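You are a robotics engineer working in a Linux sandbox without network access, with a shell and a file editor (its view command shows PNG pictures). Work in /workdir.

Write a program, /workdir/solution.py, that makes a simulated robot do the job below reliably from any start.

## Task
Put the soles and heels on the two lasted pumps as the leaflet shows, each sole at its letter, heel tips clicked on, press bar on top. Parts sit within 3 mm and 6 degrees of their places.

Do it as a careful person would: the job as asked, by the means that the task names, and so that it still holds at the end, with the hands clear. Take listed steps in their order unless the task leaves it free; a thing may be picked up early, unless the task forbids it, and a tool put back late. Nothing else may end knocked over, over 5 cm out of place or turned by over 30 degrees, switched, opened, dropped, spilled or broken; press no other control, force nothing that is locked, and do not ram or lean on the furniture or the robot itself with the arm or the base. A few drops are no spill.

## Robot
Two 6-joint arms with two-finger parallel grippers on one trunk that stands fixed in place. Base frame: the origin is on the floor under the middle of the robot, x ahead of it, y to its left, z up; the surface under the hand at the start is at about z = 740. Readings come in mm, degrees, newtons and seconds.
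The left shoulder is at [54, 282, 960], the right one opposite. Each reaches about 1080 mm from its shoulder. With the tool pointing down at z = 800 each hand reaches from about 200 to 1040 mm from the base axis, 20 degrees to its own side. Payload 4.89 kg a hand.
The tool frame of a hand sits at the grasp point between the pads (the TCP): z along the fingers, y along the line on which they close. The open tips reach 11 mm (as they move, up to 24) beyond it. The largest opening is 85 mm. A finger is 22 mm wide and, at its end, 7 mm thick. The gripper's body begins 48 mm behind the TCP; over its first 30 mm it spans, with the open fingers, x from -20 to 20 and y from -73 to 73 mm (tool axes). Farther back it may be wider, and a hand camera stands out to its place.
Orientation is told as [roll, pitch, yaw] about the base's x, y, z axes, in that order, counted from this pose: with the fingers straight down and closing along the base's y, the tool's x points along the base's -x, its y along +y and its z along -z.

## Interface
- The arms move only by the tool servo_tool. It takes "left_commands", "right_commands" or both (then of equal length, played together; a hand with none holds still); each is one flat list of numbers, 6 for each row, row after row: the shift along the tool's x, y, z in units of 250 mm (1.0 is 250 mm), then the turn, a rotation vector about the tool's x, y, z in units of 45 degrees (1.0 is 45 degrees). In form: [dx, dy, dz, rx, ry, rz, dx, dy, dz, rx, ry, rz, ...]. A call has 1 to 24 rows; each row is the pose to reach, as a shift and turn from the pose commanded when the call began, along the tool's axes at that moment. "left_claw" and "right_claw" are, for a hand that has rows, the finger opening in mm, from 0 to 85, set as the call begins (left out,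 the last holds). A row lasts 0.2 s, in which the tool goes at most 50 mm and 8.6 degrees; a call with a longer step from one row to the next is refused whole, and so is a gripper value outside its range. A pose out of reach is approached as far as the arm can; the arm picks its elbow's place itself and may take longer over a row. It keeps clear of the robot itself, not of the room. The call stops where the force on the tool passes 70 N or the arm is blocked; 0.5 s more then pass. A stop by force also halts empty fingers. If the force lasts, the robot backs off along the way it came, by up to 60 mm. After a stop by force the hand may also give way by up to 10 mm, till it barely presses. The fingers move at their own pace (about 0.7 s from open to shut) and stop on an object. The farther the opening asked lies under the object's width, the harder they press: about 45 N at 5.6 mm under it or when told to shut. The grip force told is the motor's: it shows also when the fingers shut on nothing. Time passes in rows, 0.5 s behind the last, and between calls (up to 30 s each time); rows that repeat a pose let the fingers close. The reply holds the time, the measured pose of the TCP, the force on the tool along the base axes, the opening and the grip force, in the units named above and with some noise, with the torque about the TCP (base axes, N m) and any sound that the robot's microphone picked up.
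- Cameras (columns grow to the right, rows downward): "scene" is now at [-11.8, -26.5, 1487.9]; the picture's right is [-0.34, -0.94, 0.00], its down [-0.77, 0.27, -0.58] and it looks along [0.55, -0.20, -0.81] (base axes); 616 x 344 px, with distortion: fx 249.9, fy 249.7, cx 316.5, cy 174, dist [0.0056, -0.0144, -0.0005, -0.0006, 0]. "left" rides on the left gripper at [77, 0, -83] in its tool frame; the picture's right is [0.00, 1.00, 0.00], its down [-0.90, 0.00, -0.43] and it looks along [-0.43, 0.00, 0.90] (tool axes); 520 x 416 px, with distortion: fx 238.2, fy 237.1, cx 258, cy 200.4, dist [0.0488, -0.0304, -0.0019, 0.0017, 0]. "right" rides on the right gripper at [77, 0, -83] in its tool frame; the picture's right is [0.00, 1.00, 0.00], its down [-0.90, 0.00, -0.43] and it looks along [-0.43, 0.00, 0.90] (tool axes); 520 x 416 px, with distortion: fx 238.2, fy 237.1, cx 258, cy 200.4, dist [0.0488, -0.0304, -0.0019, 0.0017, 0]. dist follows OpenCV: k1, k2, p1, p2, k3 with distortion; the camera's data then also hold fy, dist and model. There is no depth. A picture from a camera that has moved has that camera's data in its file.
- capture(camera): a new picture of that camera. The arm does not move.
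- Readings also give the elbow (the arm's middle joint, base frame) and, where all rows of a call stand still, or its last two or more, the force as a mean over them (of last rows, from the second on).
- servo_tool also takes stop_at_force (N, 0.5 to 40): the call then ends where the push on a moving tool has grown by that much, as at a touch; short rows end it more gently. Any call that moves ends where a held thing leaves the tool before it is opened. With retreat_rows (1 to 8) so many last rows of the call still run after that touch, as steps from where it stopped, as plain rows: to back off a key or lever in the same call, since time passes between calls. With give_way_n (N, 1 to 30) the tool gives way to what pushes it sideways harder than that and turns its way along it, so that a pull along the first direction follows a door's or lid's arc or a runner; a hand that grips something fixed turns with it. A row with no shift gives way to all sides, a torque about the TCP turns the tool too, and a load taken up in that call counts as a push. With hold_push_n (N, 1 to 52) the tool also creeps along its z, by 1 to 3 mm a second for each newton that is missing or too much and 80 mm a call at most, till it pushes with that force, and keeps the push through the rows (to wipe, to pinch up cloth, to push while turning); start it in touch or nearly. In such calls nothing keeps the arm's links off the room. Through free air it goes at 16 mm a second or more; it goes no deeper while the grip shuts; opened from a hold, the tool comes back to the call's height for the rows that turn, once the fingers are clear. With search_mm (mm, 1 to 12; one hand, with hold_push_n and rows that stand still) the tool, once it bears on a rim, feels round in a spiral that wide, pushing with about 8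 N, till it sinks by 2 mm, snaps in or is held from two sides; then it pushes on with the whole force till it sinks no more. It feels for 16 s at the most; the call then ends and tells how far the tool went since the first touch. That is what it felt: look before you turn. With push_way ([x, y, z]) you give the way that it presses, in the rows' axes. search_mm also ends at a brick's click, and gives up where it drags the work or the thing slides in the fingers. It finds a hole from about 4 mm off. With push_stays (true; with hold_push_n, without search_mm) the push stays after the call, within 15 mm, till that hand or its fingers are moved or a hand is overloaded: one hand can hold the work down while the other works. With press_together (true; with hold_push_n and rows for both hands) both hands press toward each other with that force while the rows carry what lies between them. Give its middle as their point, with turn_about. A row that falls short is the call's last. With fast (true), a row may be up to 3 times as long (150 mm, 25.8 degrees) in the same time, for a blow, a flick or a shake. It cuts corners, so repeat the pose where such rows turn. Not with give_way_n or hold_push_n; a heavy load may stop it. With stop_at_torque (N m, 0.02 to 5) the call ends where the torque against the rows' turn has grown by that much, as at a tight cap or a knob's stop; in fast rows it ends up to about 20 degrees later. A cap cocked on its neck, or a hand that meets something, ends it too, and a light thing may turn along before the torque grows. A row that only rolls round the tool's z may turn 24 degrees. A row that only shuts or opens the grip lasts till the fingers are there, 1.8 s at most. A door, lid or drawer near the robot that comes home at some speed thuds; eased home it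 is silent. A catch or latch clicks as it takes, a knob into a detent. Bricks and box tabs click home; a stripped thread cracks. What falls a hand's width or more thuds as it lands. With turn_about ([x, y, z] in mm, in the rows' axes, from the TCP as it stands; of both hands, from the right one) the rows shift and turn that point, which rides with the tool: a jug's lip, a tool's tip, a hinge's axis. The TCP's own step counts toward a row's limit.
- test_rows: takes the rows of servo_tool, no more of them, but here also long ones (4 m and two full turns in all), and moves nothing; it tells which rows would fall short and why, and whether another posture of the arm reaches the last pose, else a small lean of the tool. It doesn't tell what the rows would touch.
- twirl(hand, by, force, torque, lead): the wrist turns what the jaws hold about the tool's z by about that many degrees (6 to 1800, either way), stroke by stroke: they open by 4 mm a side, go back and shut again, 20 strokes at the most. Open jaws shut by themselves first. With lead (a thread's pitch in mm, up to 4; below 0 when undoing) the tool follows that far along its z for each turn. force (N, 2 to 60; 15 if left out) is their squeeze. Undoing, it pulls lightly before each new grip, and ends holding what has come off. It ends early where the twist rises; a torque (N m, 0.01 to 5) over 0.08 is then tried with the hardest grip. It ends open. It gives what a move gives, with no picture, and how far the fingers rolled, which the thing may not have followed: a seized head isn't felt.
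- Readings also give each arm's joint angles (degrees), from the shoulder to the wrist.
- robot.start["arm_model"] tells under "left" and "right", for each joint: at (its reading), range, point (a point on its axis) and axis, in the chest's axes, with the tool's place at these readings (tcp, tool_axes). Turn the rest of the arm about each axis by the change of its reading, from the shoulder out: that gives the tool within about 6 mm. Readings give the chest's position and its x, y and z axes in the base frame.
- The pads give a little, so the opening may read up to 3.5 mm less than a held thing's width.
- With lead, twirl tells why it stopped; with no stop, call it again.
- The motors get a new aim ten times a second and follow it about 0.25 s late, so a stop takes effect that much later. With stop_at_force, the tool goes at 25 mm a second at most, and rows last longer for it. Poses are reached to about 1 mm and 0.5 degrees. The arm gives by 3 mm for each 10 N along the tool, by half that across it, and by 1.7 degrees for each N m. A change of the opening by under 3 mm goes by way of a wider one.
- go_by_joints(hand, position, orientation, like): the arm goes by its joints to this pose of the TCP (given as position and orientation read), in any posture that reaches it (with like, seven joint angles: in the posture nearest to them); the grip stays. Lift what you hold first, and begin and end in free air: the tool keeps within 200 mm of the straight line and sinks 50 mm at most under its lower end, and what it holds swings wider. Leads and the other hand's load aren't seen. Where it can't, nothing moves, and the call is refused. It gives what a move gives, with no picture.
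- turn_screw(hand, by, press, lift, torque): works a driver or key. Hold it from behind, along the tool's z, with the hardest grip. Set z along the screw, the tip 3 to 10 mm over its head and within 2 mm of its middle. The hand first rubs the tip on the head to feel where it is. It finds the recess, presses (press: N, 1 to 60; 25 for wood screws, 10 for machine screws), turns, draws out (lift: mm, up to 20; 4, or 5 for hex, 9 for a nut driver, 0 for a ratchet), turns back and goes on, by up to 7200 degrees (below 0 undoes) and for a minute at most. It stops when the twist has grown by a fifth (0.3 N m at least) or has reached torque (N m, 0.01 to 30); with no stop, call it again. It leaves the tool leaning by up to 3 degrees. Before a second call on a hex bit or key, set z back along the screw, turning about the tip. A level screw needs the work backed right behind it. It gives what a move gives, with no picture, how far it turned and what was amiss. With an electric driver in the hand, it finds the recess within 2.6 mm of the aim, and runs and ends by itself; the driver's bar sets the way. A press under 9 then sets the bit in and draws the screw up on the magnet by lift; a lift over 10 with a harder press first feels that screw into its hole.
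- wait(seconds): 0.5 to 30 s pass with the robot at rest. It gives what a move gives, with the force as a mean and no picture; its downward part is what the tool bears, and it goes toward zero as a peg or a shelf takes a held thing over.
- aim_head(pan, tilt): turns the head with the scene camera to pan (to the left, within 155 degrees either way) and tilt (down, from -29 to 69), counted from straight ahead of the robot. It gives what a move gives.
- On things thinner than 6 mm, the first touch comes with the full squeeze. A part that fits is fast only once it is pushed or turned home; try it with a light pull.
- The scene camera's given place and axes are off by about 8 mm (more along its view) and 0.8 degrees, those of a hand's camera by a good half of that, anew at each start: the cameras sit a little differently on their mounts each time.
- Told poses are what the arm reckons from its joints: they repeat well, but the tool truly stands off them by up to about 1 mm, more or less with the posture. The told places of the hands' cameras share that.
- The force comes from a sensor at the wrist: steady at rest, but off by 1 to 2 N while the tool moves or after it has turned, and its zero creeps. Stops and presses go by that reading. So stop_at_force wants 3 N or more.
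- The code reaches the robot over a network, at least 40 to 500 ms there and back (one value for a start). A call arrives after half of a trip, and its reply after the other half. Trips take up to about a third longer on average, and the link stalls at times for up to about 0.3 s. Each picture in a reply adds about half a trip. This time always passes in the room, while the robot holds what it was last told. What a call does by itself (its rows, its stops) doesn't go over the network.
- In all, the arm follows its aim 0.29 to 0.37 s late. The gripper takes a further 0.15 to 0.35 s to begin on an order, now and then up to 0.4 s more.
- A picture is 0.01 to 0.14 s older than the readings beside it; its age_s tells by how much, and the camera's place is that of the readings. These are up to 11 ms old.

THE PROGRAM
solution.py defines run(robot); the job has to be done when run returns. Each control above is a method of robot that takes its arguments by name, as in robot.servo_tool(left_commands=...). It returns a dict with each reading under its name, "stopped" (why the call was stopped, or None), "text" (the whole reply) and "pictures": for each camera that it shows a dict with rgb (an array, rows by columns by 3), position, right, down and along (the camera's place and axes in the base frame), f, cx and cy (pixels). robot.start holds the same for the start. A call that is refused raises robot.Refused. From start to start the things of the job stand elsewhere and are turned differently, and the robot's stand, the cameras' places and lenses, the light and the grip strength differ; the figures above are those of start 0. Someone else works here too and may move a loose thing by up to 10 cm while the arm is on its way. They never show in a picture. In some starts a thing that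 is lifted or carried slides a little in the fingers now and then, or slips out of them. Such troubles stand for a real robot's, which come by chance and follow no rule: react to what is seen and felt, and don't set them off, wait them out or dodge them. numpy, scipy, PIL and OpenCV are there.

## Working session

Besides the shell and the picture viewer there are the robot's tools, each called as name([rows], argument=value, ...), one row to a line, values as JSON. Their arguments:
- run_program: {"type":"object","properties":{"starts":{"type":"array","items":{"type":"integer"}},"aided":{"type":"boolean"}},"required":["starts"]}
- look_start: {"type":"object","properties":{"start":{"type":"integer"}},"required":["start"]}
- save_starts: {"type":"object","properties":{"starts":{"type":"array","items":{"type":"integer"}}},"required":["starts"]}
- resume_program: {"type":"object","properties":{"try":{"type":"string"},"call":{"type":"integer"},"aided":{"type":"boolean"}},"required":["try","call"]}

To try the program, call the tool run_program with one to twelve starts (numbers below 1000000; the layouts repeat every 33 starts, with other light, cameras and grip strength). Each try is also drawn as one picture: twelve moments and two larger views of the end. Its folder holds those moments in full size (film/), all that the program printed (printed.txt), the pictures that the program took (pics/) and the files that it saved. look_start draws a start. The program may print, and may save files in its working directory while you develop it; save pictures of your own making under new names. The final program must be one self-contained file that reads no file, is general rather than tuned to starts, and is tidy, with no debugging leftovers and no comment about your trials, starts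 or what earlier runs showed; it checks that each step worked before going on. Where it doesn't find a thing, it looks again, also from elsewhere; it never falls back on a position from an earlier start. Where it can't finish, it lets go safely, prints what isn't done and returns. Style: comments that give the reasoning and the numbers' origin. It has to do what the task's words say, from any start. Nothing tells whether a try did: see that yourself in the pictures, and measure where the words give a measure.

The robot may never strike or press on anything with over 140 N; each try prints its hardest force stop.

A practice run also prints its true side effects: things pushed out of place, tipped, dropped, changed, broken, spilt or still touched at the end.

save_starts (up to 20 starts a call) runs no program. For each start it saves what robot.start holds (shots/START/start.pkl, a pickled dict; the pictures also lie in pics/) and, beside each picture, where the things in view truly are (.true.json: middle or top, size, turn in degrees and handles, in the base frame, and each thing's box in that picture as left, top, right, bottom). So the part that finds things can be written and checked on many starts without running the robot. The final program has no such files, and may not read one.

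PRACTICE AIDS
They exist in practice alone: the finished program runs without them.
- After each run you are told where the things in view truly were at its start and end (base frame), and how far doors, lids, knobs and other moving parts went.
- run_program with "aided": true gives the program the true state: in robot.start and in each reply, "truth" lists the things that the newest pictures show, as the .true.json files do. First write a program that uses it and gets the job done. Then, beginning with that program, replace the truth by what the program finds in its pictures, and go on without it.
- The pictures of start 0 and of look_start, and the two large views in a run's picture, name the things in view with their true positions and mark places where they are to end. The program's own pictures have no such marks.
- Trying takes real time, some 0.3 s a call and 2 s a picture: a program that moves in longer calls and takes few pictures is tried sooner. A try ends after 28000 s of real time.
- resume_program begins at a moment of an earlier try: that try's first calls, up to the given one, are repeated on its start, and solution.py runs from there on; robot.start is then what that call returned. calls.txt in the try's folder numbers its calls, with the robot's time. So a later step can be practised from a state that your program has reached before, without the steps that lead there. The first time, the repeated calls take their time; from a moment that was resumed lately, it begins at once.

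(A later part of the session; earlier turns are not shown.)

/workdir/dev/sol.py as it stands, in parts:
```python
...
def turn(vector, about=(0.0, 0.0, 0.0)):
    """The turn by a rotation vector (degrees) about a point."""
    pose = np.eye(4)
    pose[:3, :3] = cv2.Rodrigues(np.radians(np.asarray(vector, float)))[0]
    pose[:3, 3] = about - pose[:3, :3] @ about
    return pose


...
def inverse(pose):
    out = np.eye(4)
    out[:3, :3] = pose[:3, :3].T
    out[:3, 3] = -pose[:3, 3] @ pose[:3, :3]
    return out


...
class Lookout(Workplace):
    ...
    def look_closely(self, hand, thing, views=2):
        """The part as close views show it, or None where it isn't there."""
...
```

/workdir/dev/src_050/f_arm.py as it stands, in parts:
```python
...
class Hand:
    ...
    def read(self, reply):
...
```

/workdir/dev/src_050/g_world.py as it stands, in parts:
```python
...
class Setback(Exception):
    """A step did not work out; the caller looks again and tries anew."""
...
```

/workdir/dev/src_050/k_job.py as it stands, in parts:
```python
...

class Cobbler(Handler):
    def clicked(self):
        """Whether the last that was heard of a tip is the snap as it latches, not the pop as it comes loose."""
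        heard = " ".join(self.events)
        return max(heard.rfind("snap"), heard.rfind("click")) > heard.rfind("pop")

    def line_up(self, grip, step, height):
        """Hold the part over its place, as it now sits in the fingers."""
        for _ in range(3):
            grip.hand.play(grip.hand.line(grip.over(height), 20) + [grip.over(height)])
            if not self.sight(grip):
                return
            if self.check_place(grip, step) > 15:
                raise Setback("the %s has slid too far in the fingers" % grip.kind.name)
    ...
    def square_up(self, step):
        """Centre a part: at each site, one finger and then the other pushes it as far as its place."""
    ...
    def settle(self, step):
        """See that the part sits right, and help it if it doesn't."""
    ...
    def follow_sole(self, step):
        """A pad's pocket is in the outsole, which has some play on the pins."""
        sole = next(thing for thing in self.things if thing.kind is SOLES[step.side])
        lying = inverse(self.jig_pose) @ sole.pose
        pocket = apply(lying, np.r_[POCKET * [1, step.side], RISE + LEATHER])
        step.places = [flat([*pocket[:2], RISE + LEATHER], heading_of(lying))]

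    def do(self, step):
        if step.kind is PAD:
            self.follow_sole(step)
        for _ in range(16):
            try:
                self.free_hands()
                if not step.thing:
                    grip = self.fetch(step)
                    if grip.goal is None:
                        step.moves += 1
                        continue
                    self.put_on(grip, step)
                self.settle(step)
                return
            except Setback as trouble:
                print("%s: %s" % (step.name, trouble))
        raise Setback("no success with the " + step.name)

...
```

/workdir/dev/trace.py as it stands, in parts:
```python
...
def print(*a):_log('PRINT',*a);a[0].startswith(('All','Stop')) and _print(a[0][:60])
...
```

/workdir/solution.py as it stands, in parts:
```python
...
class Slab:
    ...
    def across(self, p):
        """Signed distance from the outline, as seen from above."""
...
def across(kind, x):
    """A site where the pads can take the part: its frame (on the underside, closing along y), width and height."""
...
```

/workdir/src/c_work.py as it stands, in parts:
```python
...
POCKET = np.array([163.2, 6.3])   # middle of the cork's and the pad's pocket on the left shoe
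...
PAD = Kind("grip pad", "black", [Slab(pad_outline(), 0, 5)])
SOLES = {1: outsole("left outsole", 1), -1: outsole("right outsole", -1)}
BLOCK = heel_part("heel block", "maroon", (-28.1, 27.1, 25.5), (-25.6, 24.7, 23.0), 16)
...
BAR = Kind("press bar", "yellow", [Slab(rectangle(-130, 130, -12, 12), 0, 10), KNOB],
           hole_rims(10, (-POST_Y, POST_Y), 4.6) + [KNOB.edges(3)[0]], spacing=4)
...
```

View /workdir/dev/a.png

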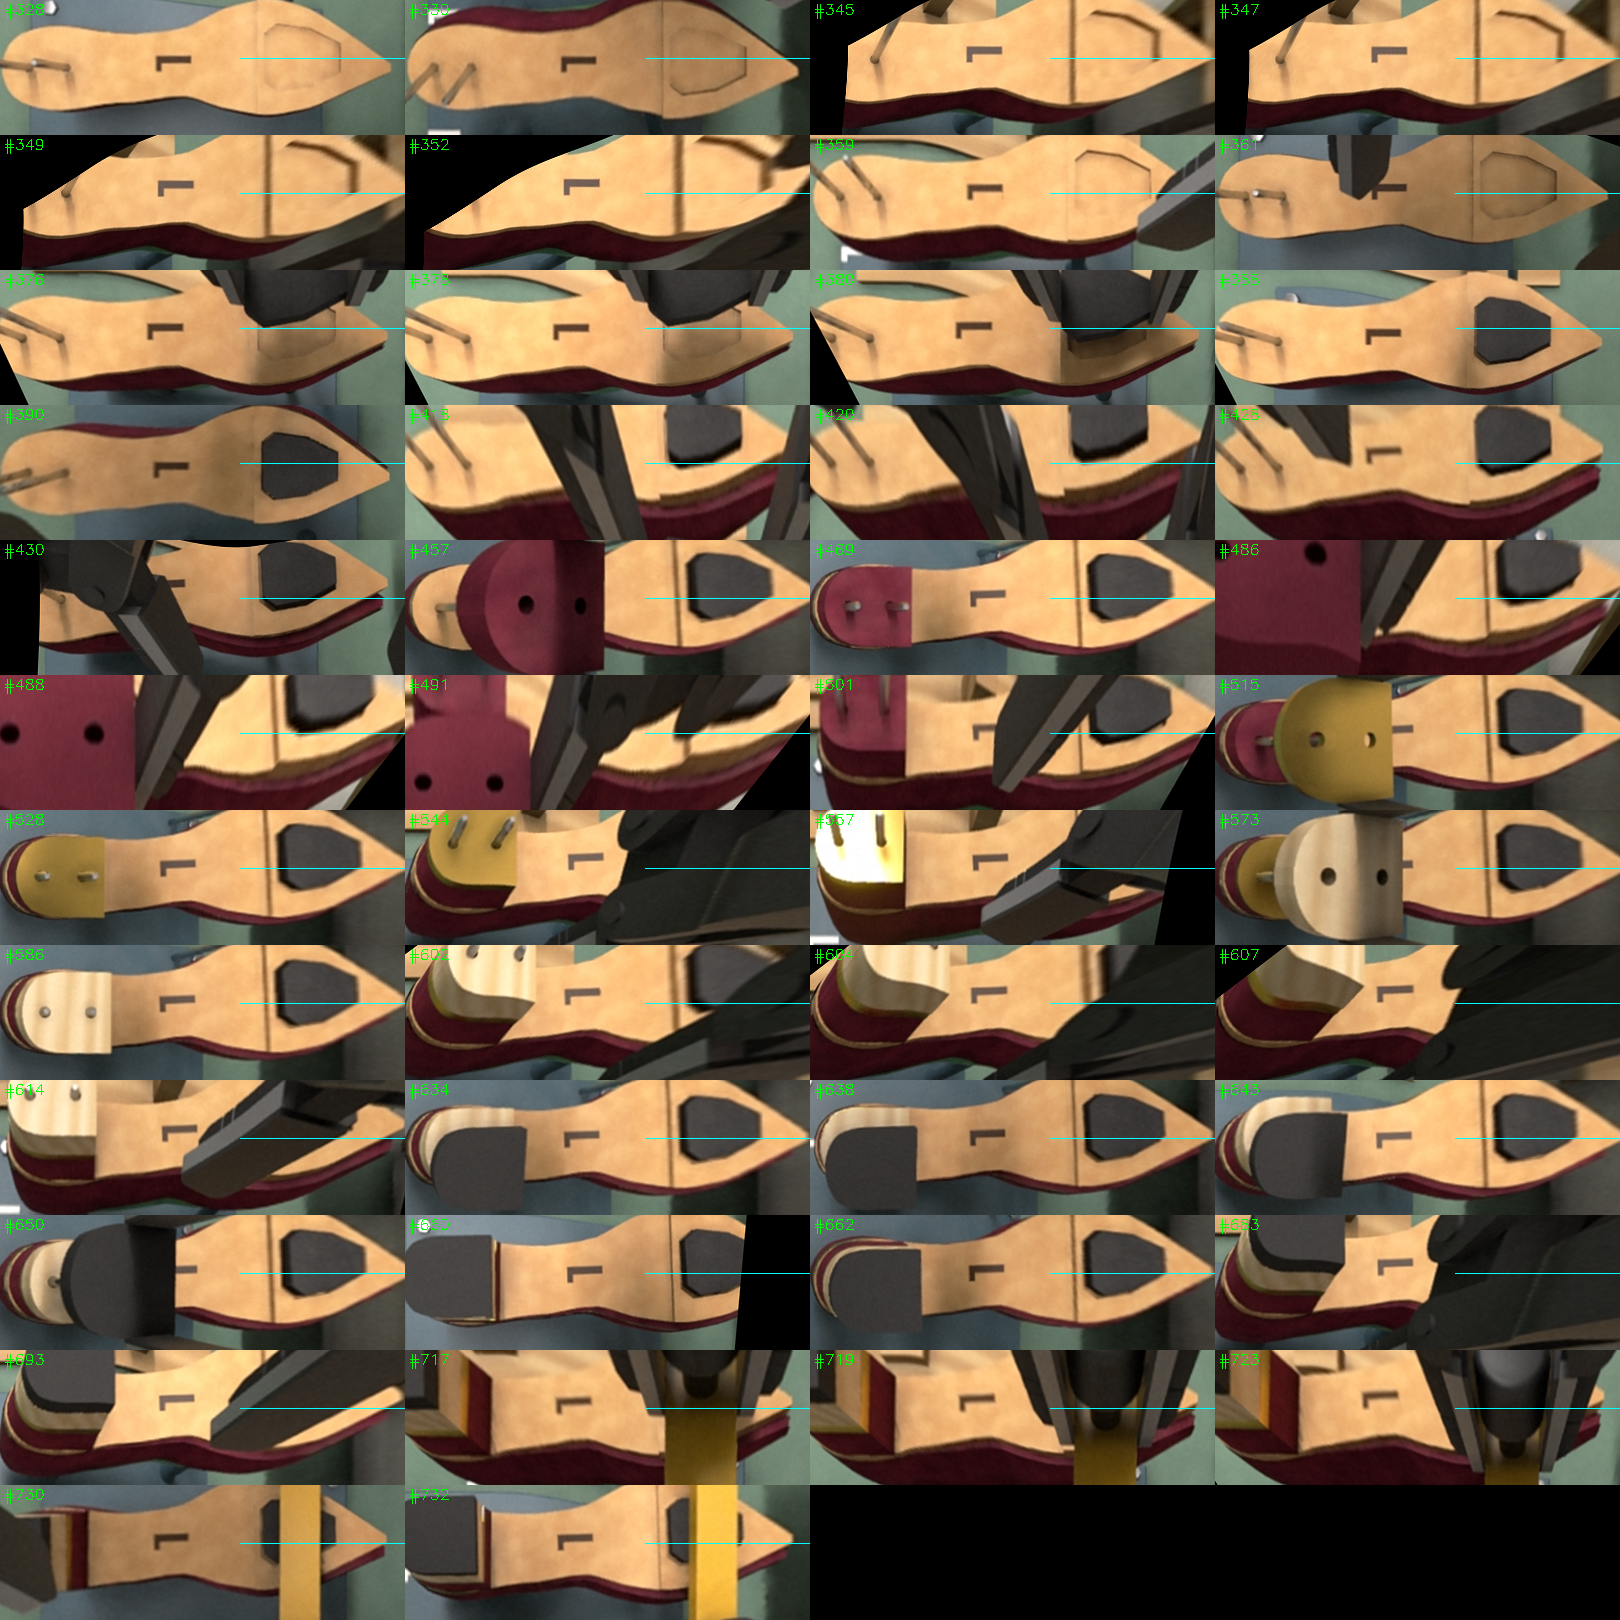

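View /workdir/dev/b.png

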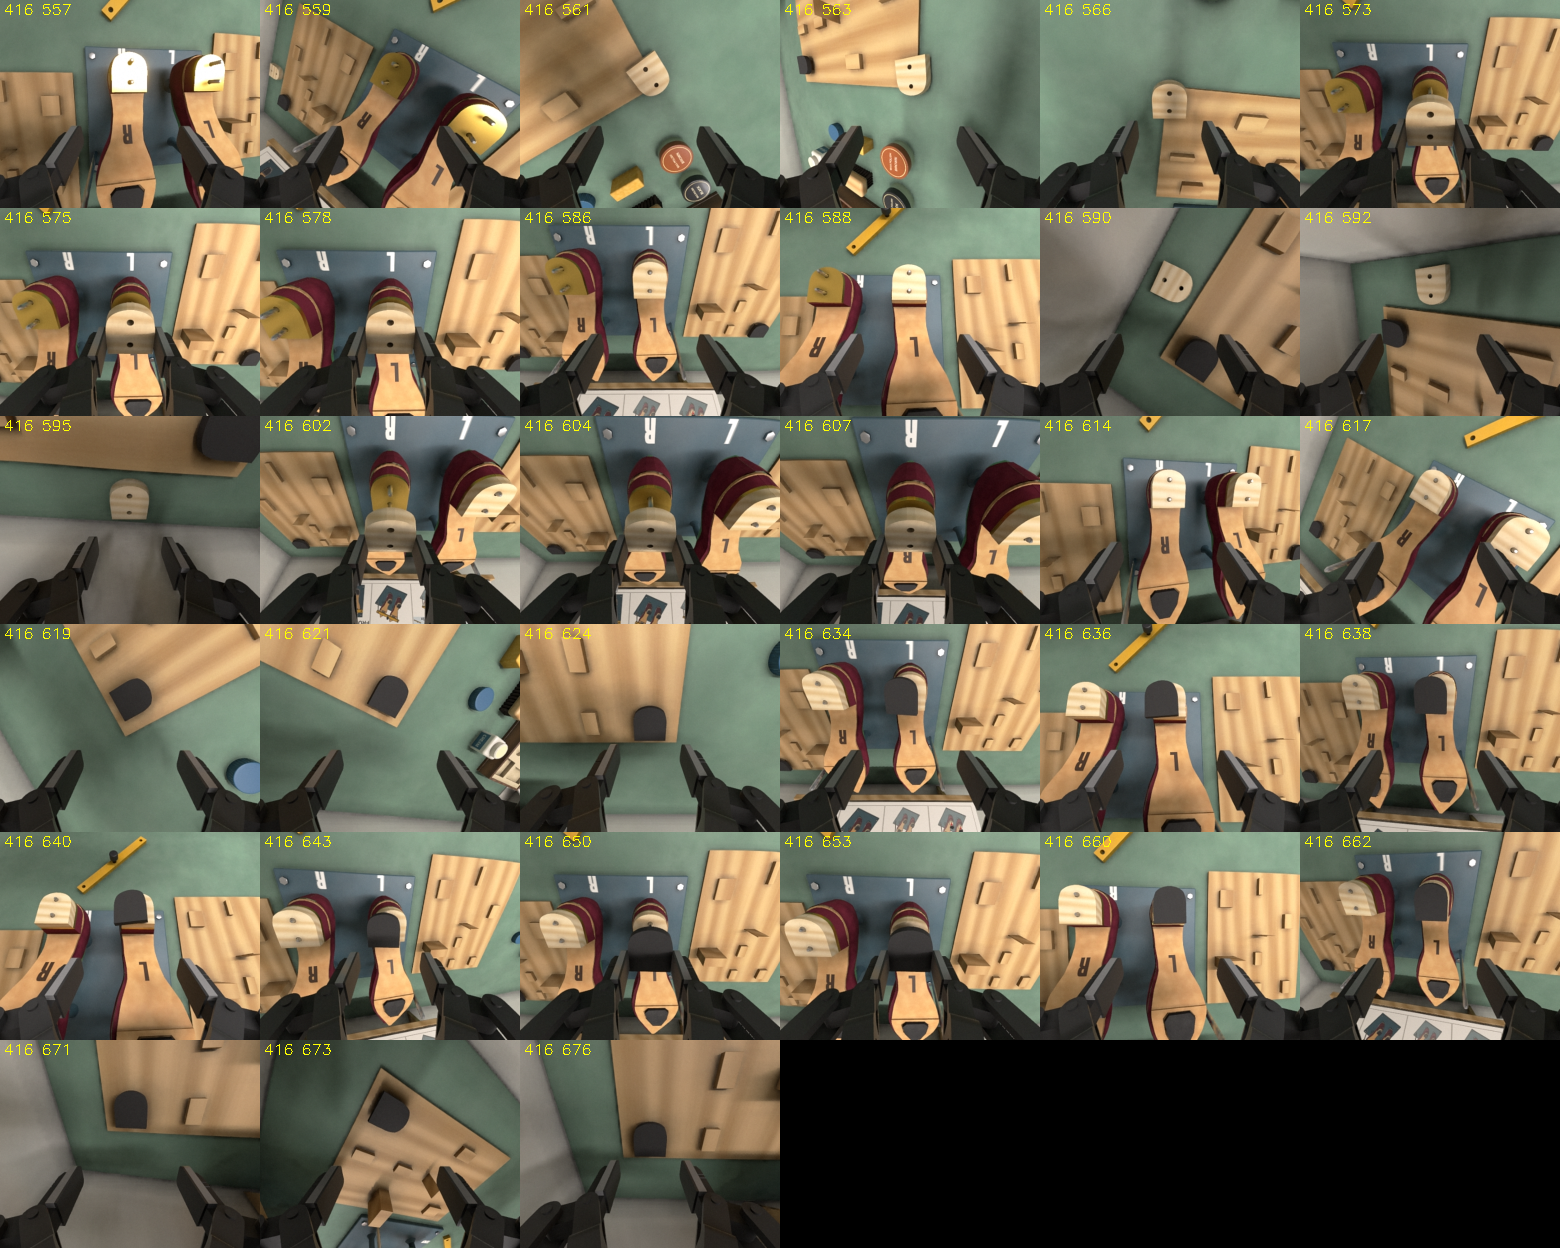

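```bash
cd /workdir; ls runs/051_start416/pics | awk -F_ '$1>=386 && $1<=460' | grep png | tr '\n' ' '; echo; python dev/m9.py dev/b.png 051_start416:388:458; cat src/c_work.py | sed -n 150,277p; cat src/h_look.py
```

```text
388_right.png 390_right.png 405_right.png 407_right.png 411_right.png 418_right.png 420_right.png 428_right.png 430_right.png 445_right.png 447_right.png 450_right.png 457_right.png 459_right.png 
13
TIP = heel_part("heel tip", "black", (-23.6, 23.1, 21.1), (-23.2, 22.7, 20.7), 8, pierced=False)
KNOB = Slab(circle(0, 0, 11.5, 20), 10, 35)
BAR = Kind("press bar", "yellow", [Slab(rectangle(-130, 130, -12, 12), 0, 10), KNOB],
           hole_rims(10, (-POST_Y, POST_Y), 4.6) + [KNOB.edges(3)[0]], spacing=4)
BOARDS = {side: parts_board(side) for side in (1, -1)}
PLATE = Kind("jig plate", "blue", [Slab(rectangle(-62.2, 211.3, -128, 128), -SEAT, 8 - SEAT)]
             + [Slab(circle(x, y, 8), -SEAT, 14 - SEAT) for x in (-45, 195) for y in (-112, 112)], spacing=8)

SHANK.guises += [on_edge(SHANK, 1), on_edge(SHANK, -1)]
BAR.guises += [rolled(BAR, 90)]
for two_sided in (SHANK, *SOLES.values(), BLOCK, LIFT, TIP):
    two_sided.guises.append(rolled(two_sided, 180))
THIN = (CORK, PAD, TRIM)  # to the search, these are the same either way up
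for small_part in (*THIN, BLOCK, LIFT, TIP):
    small_part.rare_guises += map(leaning, small_part.guises)
for thick_part, taper in ((BLOCK, 9), (LIFT, 6)):
    thick_part.rare_guises += [on_side(thick_part, turn(np.multiply(axis, 90 + taper)))
                               for axis in ((1, 0, 0), (-1, 0, 0), (0, 1, 0))]

STOCK = {SHANK: 2, CORK: 2, SOLES[1]: 1, SOLES[-1]: 1, PAD: 2, BLOCK: 2, TRIM: 2, LIFT: 2, TIP: 2, BAR: 1}


class Step:
    """A part and its place in the jig's frame. `entry` is how high over it the part meets its guides."""

    def __init__(self, kind, side, height):
        self.kind, self.side = kind, side
        self.pinned = kind not in (CORK, PAD)
        self.recess = {SHANK: RECESS, CORK: RECESS, PAD: FORESOLE}.get(kind, 0)
        x, y = POCKET if kind in (CORK, PAD, BAR) else (0, 0)
        self.places = [flat([x, side * (SHOE_Y + y), height], a) for a in ((90, -90) if kind is BAR else (0,))]
        self.entry = POST_TOP - height if kind is BAR else PIN_TOP - height if self.pinned else self.recess
        self.clear = self.entry + 30
        self.name = kind.name + {1: " on pump L", -1: " on pump R", 0: ""}[side]
        self.thing = self.goal = None  # once it has been put on
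        self.moves = 0  # how often a part has first had to be moved or turned over


def leaflet():
    """The steps in the leaflet's order, with each part's height over the heel seat."""
    layers = [(SHANK, -RECESS), (CORK, RISE - RECESS), (None, 0), (PAD, RISE + LEATHER),
              (BLOCK, LEATHER), (TRIM, LEATHER + 16), (LIFT, LEATHER + 20), (TIP, LEATHER + 32)]
    return ([Step(kind or SOLES[side], side, height) for kind, height in layers for side in (1, -1)]
            + [Step(BAR, 0, RISE + LEATHER + 5)])


SURE = 0.65  # seen from near, a shape gets a merit of under 0.6 on the wrong thing, about 0.9 on the right one


class Thing:
    def __init__(self, kind, pose, merit=1.0):
        self.kind, self.guise, self.pose, self.merit, self.fitted = kind.guises[0], kind, pose, merit, False
        self.centre = apply(pose, kind.centre)
        self.steep = 30 < angle(pose[:3, 2], UP) < 150
        self.on_back = None  # whether a thin part lies the wrong way up, once that is known
        corners = apply(pose, [c for slab in kind.slabs for c in itertools.product(*zip(slab.low, slab.high))])
        self.low, self.high = corners.min(0), corners.max(0)

    def encloses(self, points, margin):
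        return np.all((points > self.low - margin) & (points < self.high + margin), -1)

    def overlaps(self, other):
        """Whether the two can only be sightings of one and the same thing."""
        small, large = sorted((self, other), key=lambda thing: thing.kind.radius)
        stacked = abs(self.centre[2] - other.centre[2]) > self.kind.centre[2] + other.kind.centre[2] - 2
        if (small.kind.radius < 0.6 * large.kind.radius and small.merit > SURE
                or stacked and self.kind is not other.kind and min(self.merit, other.merit) > SURE):
            return False  # one lies on the other
        return max(np.mean(a.distance(apply(b.pose, b.kind.face)) < (9 if a.kind is b.kind else 3))
                   for a, b in ((self, other), (other, self))) > 0.6

    def distance(self, points, reach=30):
        local = apply(inverse(self.pose), points)
        first, last = local.min(0) - reach, local.max(0) + reach
        return np.min([slab.distance(local) for slab in self.kind.slabs
                       if slab is self.kind.body or np.all(slab.low < last) and np.all(slab.high > first)], 0)


class Jig:
    """The plate with the two pumps, and the corner of the room that it is bolted into.

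    Its frame lies midway between the two shoes' frames.
    """
    centre = np.array([75.0, 0.0, 0.0])

    def __init__(self):
        def last(x):
            return np.interp(x, [-29, 0, 50, 80, 110, 140, 170, 200, 219], [-55, -66, -65, -50, -28, -10, 2, 18, 30])

        self.shoes, self.rods, hollows = [], [], []
        for side in (1, -1):
            y = side * SHOE_Y
            self.shoes.append(Slab(sole_outline(side) * [1, 1.015] + [0, y], last, arch))
            hollows += [Slab(pad_outline(1.6) + POCKET * [1, side] + [0, y], RISE - RECESS, RISE),
                        Slab(rectangle(-22.7, 134.8, y - 9, y + 9), lambda x: arch(x) - RECESS, arch)]
            self.rods += [(x, y, 2.5, PIN_TOP) for x in PINS] + [(POCKET[0], side * POST_Y, 4, POST_TOP)]
            self.rods += [(16, y, 14, -50), (156, side * 62, 10, 0)]  # the lasts' stands
        self.edges = np.vstack([rim for hollow in hollows for rim in hollow.edges(3.5, hollow=True)]
                               + [shoe.edges(8)[0] for shoe in self.shoes] + [PLATE.edges])
        self.pale = np.vstack([hollow.face_points(11, 2) for hollow in hollows])
        bottoms = np.vstack([shoe.face_points(11, 2) for shoe in self.shoes])
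        self.maroon = bottoms[np.all([hollow.across(bottoms) > 2 for hollow in hollows], 0)]
        self.corner = np.array([-130.0, -200.0, -100.0])
        section = np.moveaxis(np.mgrid[0:1, 0:200, 0:125], 0, -1)[0] * 2.0 + self.corner
        self.field = np.array([np.float32(self.exact_distance(section + [2 * i, 0, 0])) for i in range(210)])

    def exact_distance(self, p):
        return np.min([shoe.distance(p) for shoe in self.shoes]
                      + [join_distances(np.hypot(p[..., 0] - x, p[..., 1] - y) - radius, p[..., 2] - top)
                         for x, y, radius, top in self.rods], 0)

    def distance(self, p):
        """Distance from the shoes, pins and posts, out of a table of 2 mm cells."""
        cell = (p - self.corner) / 2
        kept = np.clip(cell, 0, np.array(self.field.shape) - 1)
        return (ndimage.map_coordinates(self.field, np.moveaxis(kept, -1, 0), order=1)
                + np.abs(cell - kept).max(-1) * 1.5)

    @staticmethod
    def room_distance(p):
        """Distance from the right wall, the back wall and the leaflet, which leans back on a ledge."""
        x, y, z = p[..., 0], p[..., 1], p[..., 2]
        slope = 0.893 * (252 - x) + 0.451 * (z - 35)
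        front = np.maximum(slope, join_distances(250 - x, 20 - z))
        leaflet = join_distances(front, np.abs(y) - 225)
        return np.minimum(np.minimum(y + 480.5, 412.5 - x), leaflet)


# ------------------------------------------------------------------------------------------------
# Looking for the jig and the parts
# ------------------------------------------------------------------------------------------------

class Lookout(Workplace):
    def find_jig(self):
        """Find the jig roughly with the head's camera, then exactly, and the cameras' mounts with it."""
        picture = self.robot.start["pictures"]["scene"]
        for pan in (-20, 0, -40, 25, None):
            pose, score = spot_jig(Picture(picture), self.jig, shift(600, 0, BENCH + SEAT), 560, 8)
            if score > 0.45:
                self.jig_pose = pose
                break
            if pan is None:
                raise Setback("the jig is not to be seen")
            for hand in self.hands:  # an arm may be in the way
                hand.play(hand.sweep(hand.pose, shift(380, hand.side * 380, 1130) @ DOWN))
            self.robot.aim_head(pan=pan, tilt=50)
            picture = self.robot.capture(camera="scene")["pictures"]["scene"]
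        for hand in self.hands:
            pictures, first = [], hand is self.right
            # The jig has to show in different parts of the picture and with the wrist turned,
            # or a shifted or turned camera can't be told from a shifted or turned jig.
            for x, y, roll in ((-110, 0, -100), (0, 130, 0), (0, -130, 0), (-110, 0, 80), (0, 0, 160), (0, 0, 0)):
                with contextlib.suppress(Setback):
                    pictures.append(self.view(hand, apply(self.jig_pose, self.jig.pale + [x, y, 0]), 200,
                                              roll=roll, slant=10, margin=40 if first else 15))
            pose, share = calibrate(hand, pictures, self.jig, self.jig_pose)
            if share < 0.5:
                raise Setback("the %s camera doesn't show the jig" % hand.name)
            if first:
                self.jig_pose = pose
            hand.correct(apply(self.jig_pose, self.jig.centre) - apply(pose, self.jig.centre))

    def loose(self, kind):
        return [thing for thing in self.things if thing.kind is kind and not thing.fitted]

    def nearer_hand(self, points, distance):
        return min(self.hands, key=lambda hand: self.viewpoint(hand, points, distance, slant=0)[1]
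                   + 0.02 * np.linalg.norm(points.mean(0) - hand.base) + 3 * hand.side)

    def wanted(self):
        """The kinds of which not all parts are accounted for."""
        return [kind for kind, count in STOCK.items()
                if sum(thing.kind is kind and (thing.fitted or thing.merit >= SURE) for thing in self.things) < count]

    def take_stock(self, scans, least, fallen):
        """Enter the scans' best sightings, as many as there are parts and no two in one place."""
        found = [thing for kind in STOCK for thing in self.loose(kind) if thing.merit < SURE]
        self.things = [thing for thing in self.things if thing not in found]
        for new in (thing for scan in scans for kind in self.wanted() for thing in scan.candidates(kind, 4, fallen)):
            new.merit *= 0.7 ** sum(old.kind is new.kind and new.overlaps(old) for old in self.phantoms)
            if new.merit > least:
                found.append(new)
        for new in best_first(found):
            if (sum(thing.kind is new.kind for thing in self.things) < STOCK[new.kind]
                    and not any(new.overlaps(thing) for thing in self.things if thing.kind in STOCK)):
                self.things.append(new)

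    def scans(self, pictures, area, heights):
        """Scans from these heights over the bench; each finds what lies up to 20 mm higher."""
        return (Scan(self, pictures, *area, self.wanted(), BENCH + height) for height in heights)

    def survey(self):
        """Look over the whole bench, each time from somewhat different places."""
        patch = np.array([[x, y, -SEAT] for x in (-130, 0, 130) for y in (-200, 0, 200)])
        again = bool(self.things)  # then a part is missing, and may have fallen on top of something
        scatter = 50 if again else 0
        pictures = []
        for hand in self.hands[::-1]:
            for x, y in ((-170, 120), (40, 120), (250, 150), (250, 350), (40, 350), (-170, 350)):
                aim = np.r_[[x, hand.side * y] + self.random.uniform(-scatter, scatter, 2), 0]
                with contextlib.suppress(Setback):
                    pictures.append(self.view(hand, apply(self.jig_pose, patch + aim), 330 - scatter, slant=10))
        area = self.jig_pose[:2, 3] + [[-390, -490], [420, 640]]
        scan = Scan(self, pictures, *area, [*STOCK, *BOARDS.values()])
        self.things = [thing for thing in self.things if thing.fitted] + [Thing(PLATE, self.jig_pose)]
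        for side, board in BOARDS.items():
            # Only the faint rests tell a board's ends apart, but it always points the way the shoes do.
            self.things += [Thing(board, thing.pose @ turn([0, 0, 180 * (thing.pose[0, 0] < 0)]), thing.merit)
                            for thing in scan.candidates(board, 2)
                            if side * (thing.centre - self.jig_pose[:3, 3])[1] > 0][:1]
        self.take_stock(itertools.chain([scan], self.scans(pictures, area, (21, 42) * again)), 0.35, again)
        self.things += scan.clutter(self.things)

    def views_of(self, points, distance, count=3):
        hand, pictures = self.nearer_hand(points, distance), []
        for _ in range(count):
            pictures.append(self.view(hand, points, distance, used=pictures))
        return pictures

    def look_around(self, point):
        """Look anew at all that lies near a point: as far as a thing may have been moved, and more."""
        pictures = self.views_of(np.c_[circle(*point[:2], 130, 8), np.full(8, BENCH)], 290)
        on_jig = []
        if PLATE.body.across(apply(inverse(self.jig_pose), point)) < 40:  # it may lie on the shoes
            higher = self.views_of(apply(self.jig_pose, self.jig.maroon + 30 * UP), 270)
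            middle = apply(self.jig_pose, self.jig.centre)
            on_jig = self.scans(higher, (middle - 220, middle + 220), SEAT + np.array([-24, -3, 18, 39]))
            pictures += higher
        self.things = [thing for thing in self.things if thing.kind not in STOCK or thing.fitted
                       or np.linalg.norm((thing.centre - point)[:2]) > 140]
        on_bench = self.scans(pictures, (point - 250, point + 250), (0, 21, 42))
        self.take_stock(itertools.chain(on_bench, on_jig), 0.5, True)

    @staticmethod
    def on_shoes(thing):
        return thing.centre[2] > OVER_RESTS

    def look_closely(self, hand, thing, views=2):
        """The part as close views show it, or None where it isn't there."""
        kind, pictures = thing.kind, []
        floor = thing.low[2] - 3 if self.on_shoes(thing) or thing.low[2] > BENCH + 20 else BENCH
        while True:
            pictures.append(self.view(hand, apply(thing.pose, kind.rim[:, 0]), 150 + 0.6 * kind.radius, used=pictures))
            if len(pictures) < views:
                continue
            scan = Scan(self, pictures, thing.centre - kind.radius - 40, thing.centre + kind.radius + 40, [kind], floor)
            expected = scan.verify(thing.guise, thing.pose, 1 if thing.fitted else 10)
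            if thing.guise in kind.rare_guises:
                expected = scan.refit(expected)
            found = [new for new in scan.candidates(kind, 2, thing.steep) + [expected]
                     if not any(new.overlaps(old) for old in self.things if old.kind is kind and old is not thing)]
            favour = 0.1 if thing.fitted else 0.03  # a recess's outline rivals that of its part
            best = max(found, key=lambda new: new.merit + favour * (new is expected), default=None)
            if best and best.merit > (SURE if len(pictures) == views else 0.57):
                if kind in THIN:
                    lying = flat([*best.pose[:2, 3], BENCH], heading_of(best.pose))
                    if np.abs(apply(best.pose - lying, kind.skin)).max() < 2:  # that much is the pictures' error
                        best = Thing(kind, lying, best.merit)
                    self.note_face(best, thing, pictures)
                reversed_ = kind is BAR and best.pose[:3, 0] @ thing.pose[:3, 0] < 0  # its ends are alike
                return Thing(kind, best.pose @ turn([0, 0, 180]), best.merit) if reversed_ else best
            if len(pictures) > views:
                return None

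    def note_face(self, new, old, pictures):
        """A thin part that still lies on its 14 mm pedestal is right side up, and shows how that face looks."""
        if abs(new.pose[2, 3] - BENCH - 14) < 3.5 and angle(new.pose[:3, 2], UP) < 8:
            new.on_back, grain = False, grain_of(new.kind, new.pose, pictures)
            if grain.agreement > self.grains.get(new.kind, Grain(None, 0.25)).agreement:  # noise stays under that
                self.grains[new.kind] = grain
        elif max(gap(new.pose, old.pose)) < 8:
            new.on_back = old.on_back

    def fly_over(self, thing):
        """Pictures from along a level line close over the part; none where there is no room for that.

        The wrist doesn't turn between them, so the arm's errors are the same in all.
        """
        for height, hand, heading in itertools.product((108, 120, 135), self.hands, range(0, 360, 45)):
            middle = flat(thing.centre + height * UP, heading_of(thing.pose) + heading) @ DOWN
            poses = np.array([middle @ shift([12, y, 0] - MOUNT[:3, 3]) for y in range(-72, 73, 24)])
            if self.arm_room(hand, poses).min() > 8 and self.clearance(hand, poses, (0, 42, 85)).min() > 8:
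                return [self.view_from(hand, pose) for pose in poses]
        return []

    def lies_on_back(self, thing):
        """Whether a thin part lies the wrong way up. None if it must first be moved to where that can be seen.

        The trim tapers like the rest of the heel: its underside is 1.6 % larger. Cork and pad have
        another grain there, which correlates by about 0.1 with that of the upper face, against 0.5 to 1.
        """
        kind, known = thing.kind, self.grains.get(thing.kind)
        if kind is TRIM or known:
            pictures = [] if thing.steep else self.fly_over(thing)
            if not pictures:
                return None
            if kind is TRIM:
                return bool(oversize(kind, thing.pose, pictures) > 0.75)
            grain = grain_of(kind, fit(kind, thing.pose, pictures)[0], pictures)
            if grain.agreement > 0.45:
                return correlation(known.pattern, grain.pattern) < 0.25
        print("Nothing shows which face of the %s is up; it is used as it lies." % kind.name)
        return False
```

View /workdir/dev/b.png

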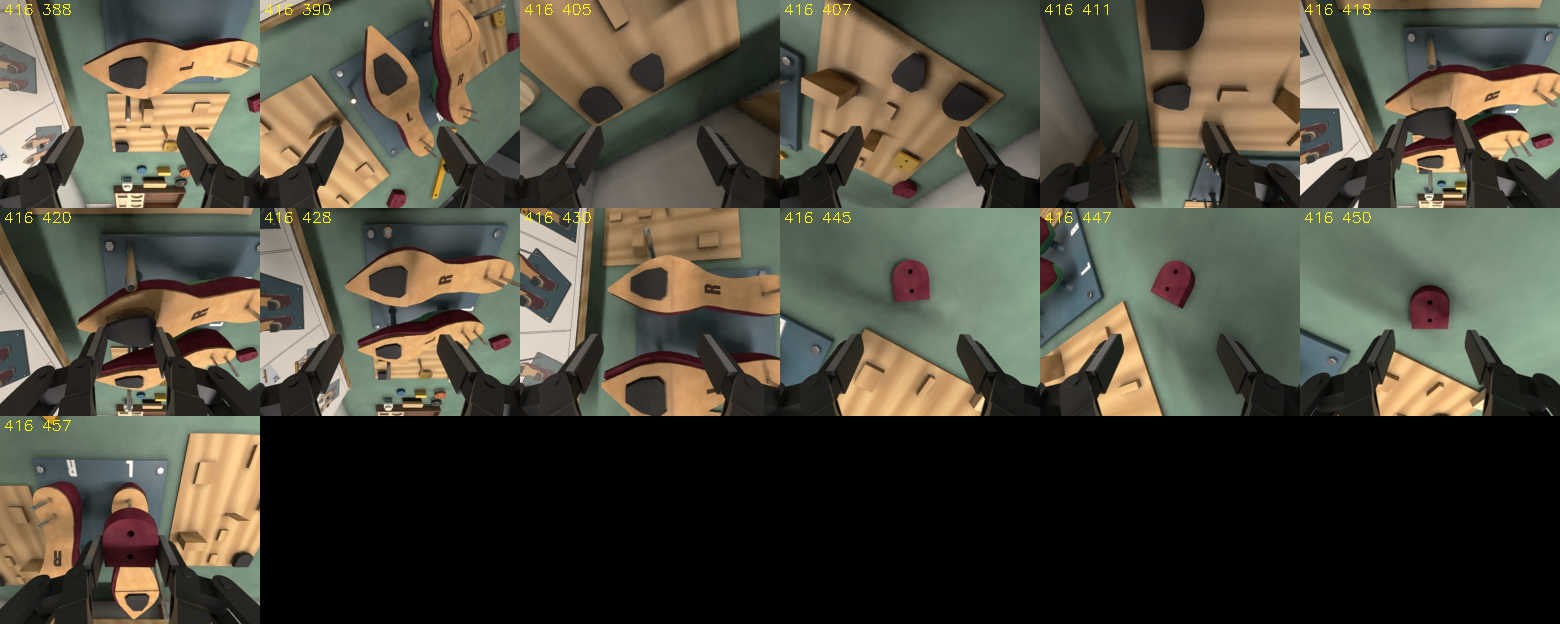

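```bash
cd /workdir; cat build.sh; python - <<'E'
import re
p='src/k_job.py';s=open(p).read()
s=s.replace('''class Cobbler(Handler):
    def clicked(self):''','''class Cobbler(Handler):
    def __init__(self, robot):
        super().__init__(robot)
        self.done = {}  # the finished steps, by kind and side

    def clicked(self):''')
s=s.replace('''        sole = next(thing for thing in self.things if thing.kind is SOLES[step.side])
        lying = inverse(self.jig_pose) @ sole.pose
''','''        lying = inverse(self.jig_pose) @ self.done[SOLES[step.side], step.side].thing.pose
''')
s=s.replace('''    def do(self, step):
        if step.kind is PAD:
            self.follow_sole(step)
''','''    def straighten(self, side):
        """With that play, any later touch can swing an outsole's toe aside. The dark pad shows how far."""
        sole, pad = self.done[SOLES[side], side], self.done[PAD, side]
        for limit in (2.5, 3, 3, 3, 3):  # 3 mm are allowed, and the pictures err by about 0.5
            with contextlib.suppress(Setback):
                seen = self.look_closely(self.right, pad.thing)
                if seen:
                    swing = (inverse(sole.goal) @ seen.pose)[1, 3] - side * POCKET[1]
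                    sole.thing.pose = sole.goal @ turn([0, 0, np.degrees(swing / POCKET[0])])
                    if abs(swing) < limit:
                        return
                    self.square_up(sole)
        raise Setback("the %s or its pad has left its place" % sole.kind.name)

    def do(self, step):
        if step.kind is PAD:
            self.follow_sole(step)
        for side in {BLOCK: [step.side], BAR: [1, -1]}.get(step.kind, []):
            self.straighten(side)
''')
s=s.replace('''                self.settle(step)
                return
''','''                self.settle(step)
                self.done[step.kind, step.side] = step
                return
''')
open(p,'w').write(s)
E
diff dev/src_050/k_job.py src/k_job.py; grep -n "def __init__" -A12 src/g_world.py | head -40; grep -n "self.done\b" src/*.py; grep -n "def across" -A14 src/i_grip.py; grep -n "^POCKET\|POCKET =" src/*.py; grep -n "def feel" -A22 src/f_arm.py
```

```text
#!/bin/bash
# usage: build.sh [extra files]  -> solution.py
cd /workdir
cat src/*.py "$@" > solution.py
cat src/*.py > dev/sol.py
5a6,9
>     def __init__(self, robot):
>         super().__init__(robot)
>         self.done = {}  # the finished steps, by kind and side
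> 
201,202c205
<         sole = next(thing for thing in self.things if thing.kind is SOLES[step.side])
<         lying = inverse(self.jig_pose) @ sole.pose
---
>         lying = inverse(self.jig_pose) @ self.done[SOLES[step.side], step.side].thing.pose
205a209,222
>     def straighten(self, side):
>         """With that play, any later touch can swing an outsole's toe aside. The dark pad shows how far."""
>         sole, pad = self.done[SOLES[side], side], self.done[PAD, side]
>         for limit in (2.5, 3, 3, 3, 3):  # 3 mm are allowed, and the pictures err by about 0.5
>             with contextlib.suppress(Setback):
>                 seen = self.look_closely(self.right, pad.thing)
>                 if seen:
>                     swing = (inverse(sole.goal) @ seen.pose)[1, 3] - side * POCKET[1]
>                     sole.thing.pose = sole.goal @ turn([0, 0, np.degrees(swing / POCKET[0])])
>                     if abs(swing) < limit:
>                         return
>                     self.square_up(sole)
>         raise Setback("the %s or its pad has left its place" % sole.kind.name)
> 
208a226,227
>         for side in {BLOCK: [step.side], BAR: [1, -1]}.get(step.kind, []):
>             self.straighten(side)
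218a238
>                 self.done[step.kind, step.side] = step
10:    def __init__(self, robot):
11-        self.robot = robot
12-        self.events = []        # sounds and reasons for stops since the fingers last closed on a part
13-        self.hands = [Hand(robot, name, self.events) for name in ("right", "left")]
14-        self.right = self.hands[0]  # the jig stands to its side: only this hand reaches all of it
15-        self.jig, self.jig_pose = Jig(), None
16-        self.things = []
17-        self.phantoms = []      # sightings that a closer look did not bear out
18-        self.doubted = []       # poses of parts that the last look before gripping did not bear out
19-        self.failed_grips = []
20-        self.laid_down = []     # parts, as they were laid down on the bench or were meant to be
21-        self.grains = {}        # of the thin parts' upper faces, by kind
22-        self.random = np.random.default_rng(0)
src/k_job.py:8:        self.done = {}  # the finished steps, by kind and side
src/k_job.py:205:        lying = inverse(self.jig_pose) @ self.done[SOLES[step.side], step.side].thing.pose
src/k_job.py:211:        sole, pad = self.done[SOLES[side], side], self.done[PAD, side]
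src/k_job.py:238:                self.done[step.kind, step.side] = step
5:def across(kind, x):
6-    """A site where the pads can take the part: its frame (on the underside, closing along y), width and height."""
7-    body, sides = kind.body, kind.rim[np.abs(kind.rim[:, 0, 0] - x) < 11, 1]
8-    ahead, aside, _ = np.sign(sides[:, 0].round(2)) @ sides
9-    frame = flat([x, 0, body.bottom(x)], np.degrees(np.arctan2(aside, ahead)))
10-    y = apply(inverse(frame), kind.skin[np.abs(kind.skin[:, 0] - x) < 11])[:, 1]
11-    slope = np.degrees(np.arctan2(body.bottom(x + 5) - body.bottom(x - 5), 10))
12-    return (frame @ shift(0, (y.min() + y.max()) / 2, 0) @ turn([0, -slope, 0]), np.ptp(y),
13-            float(body.top(x) - body.bottom(x)))
14-
15-
16-def lengthwise(kind):
17-    return flat([kind.centre[0], 0, 0], 90), kind.body.high[0] - kind.body.low[0], kind.body.high[2]
18-
19-
src/c_work.py:10:POCKET = np.array([163.2, 6.3])   # middle of the cork's and the pad's pocket on the left shoe
61:    def feel(self, goal, force, stride=1.5, way=-UP):
62-        """Go slowly along a line to the goal, till something pushes back. Says whether that happened."""
63-        left = max((goal - self.pose)[:3, 3] @ unit(way), 0)
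64-        rests = np.linspace(left, 0, int(left / stride) + 2)[1:]
65-        return bool(self.play([shift(-rest * unit(way)) @ goal for rest in rests], stop_at_force=force))
66-
67-    def push(self, force, **options):
68-        self.play([self.pose] * 4, hold_push_n=force, push_way=(-UP @ self.pose[:3, :3]).tolist(), **options)
69-
70-    def rise(self, height, step=15.0):
71-        self.play(self.line(shift(height * UP) @ self.pose, step))
72-
73-    def line(self, goal, step=40.0, twist=8.0):
74-        """Rows along the straight way to the goal."""
75-        distance, degrees = gap(self.pose, goal)
76-        count = int(max(1, np.ceil(distance / step), np.ceil(degrees / twist)))
77-        way = inverse(self.pose) @ goal
78-        return [self.pose @ shift(way[:3, 3] * k / count) @ turn(rotation_vector(way) * k / count)
79-                for k in range(1, count + 1)]
80-
81-    def wrist_axes(self, position, pointing):
82-        """The wrist's centre, the normal of the arm's plane, and the last but one joint's axis."""
83-        wrist = position - WRIST_TO_TCP * pointing - self.base
```

```bash
cd /workdir; cat > dev/z_swing.py <<'E'


_straighten = Cobbler.straighten
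_look = Cobbler.look_closely
_count = [0]


def _report(self, hand, thing, views=2):
    seen = _look(self, hand, thing, views)
    if thing.kind is PAD and thing.fitted:
        print("pad seen", None if seen is None else ((inverse(self.jig_pose) @ seen.pose)[:3, 3].round(1), round(float(seen.merit), 2)))
    return seen


def _shoved(self, side):
    _straighten(self, side)
    sole = self.done[SOLES[side], side]
    goal = sole.goal
    way = (1, 1, -1, -1)[_count[0]] * (1 if self.jig_pose[1, 3] < -300 else -1)
    _count[0] += 1
    sole.goal = goal @ turn([0, 0, 2.6 * way])
    self.square_up(sole)
    sole.goal = goal
    print("practice: shoved", side, way)
    _straighten(self, side)
    print("practice: straight")


Cobbler.straighten, Cobbler.look_closely = _shoved, _report
E
./build.sh dev/z_swing.py; python -c "
import solution as S
print(S.across(S.SOLES[1],140)[1:], S.POST_Y)"
```

```text
(np.float64(72.78274521717654), 5.0) 116.0
```

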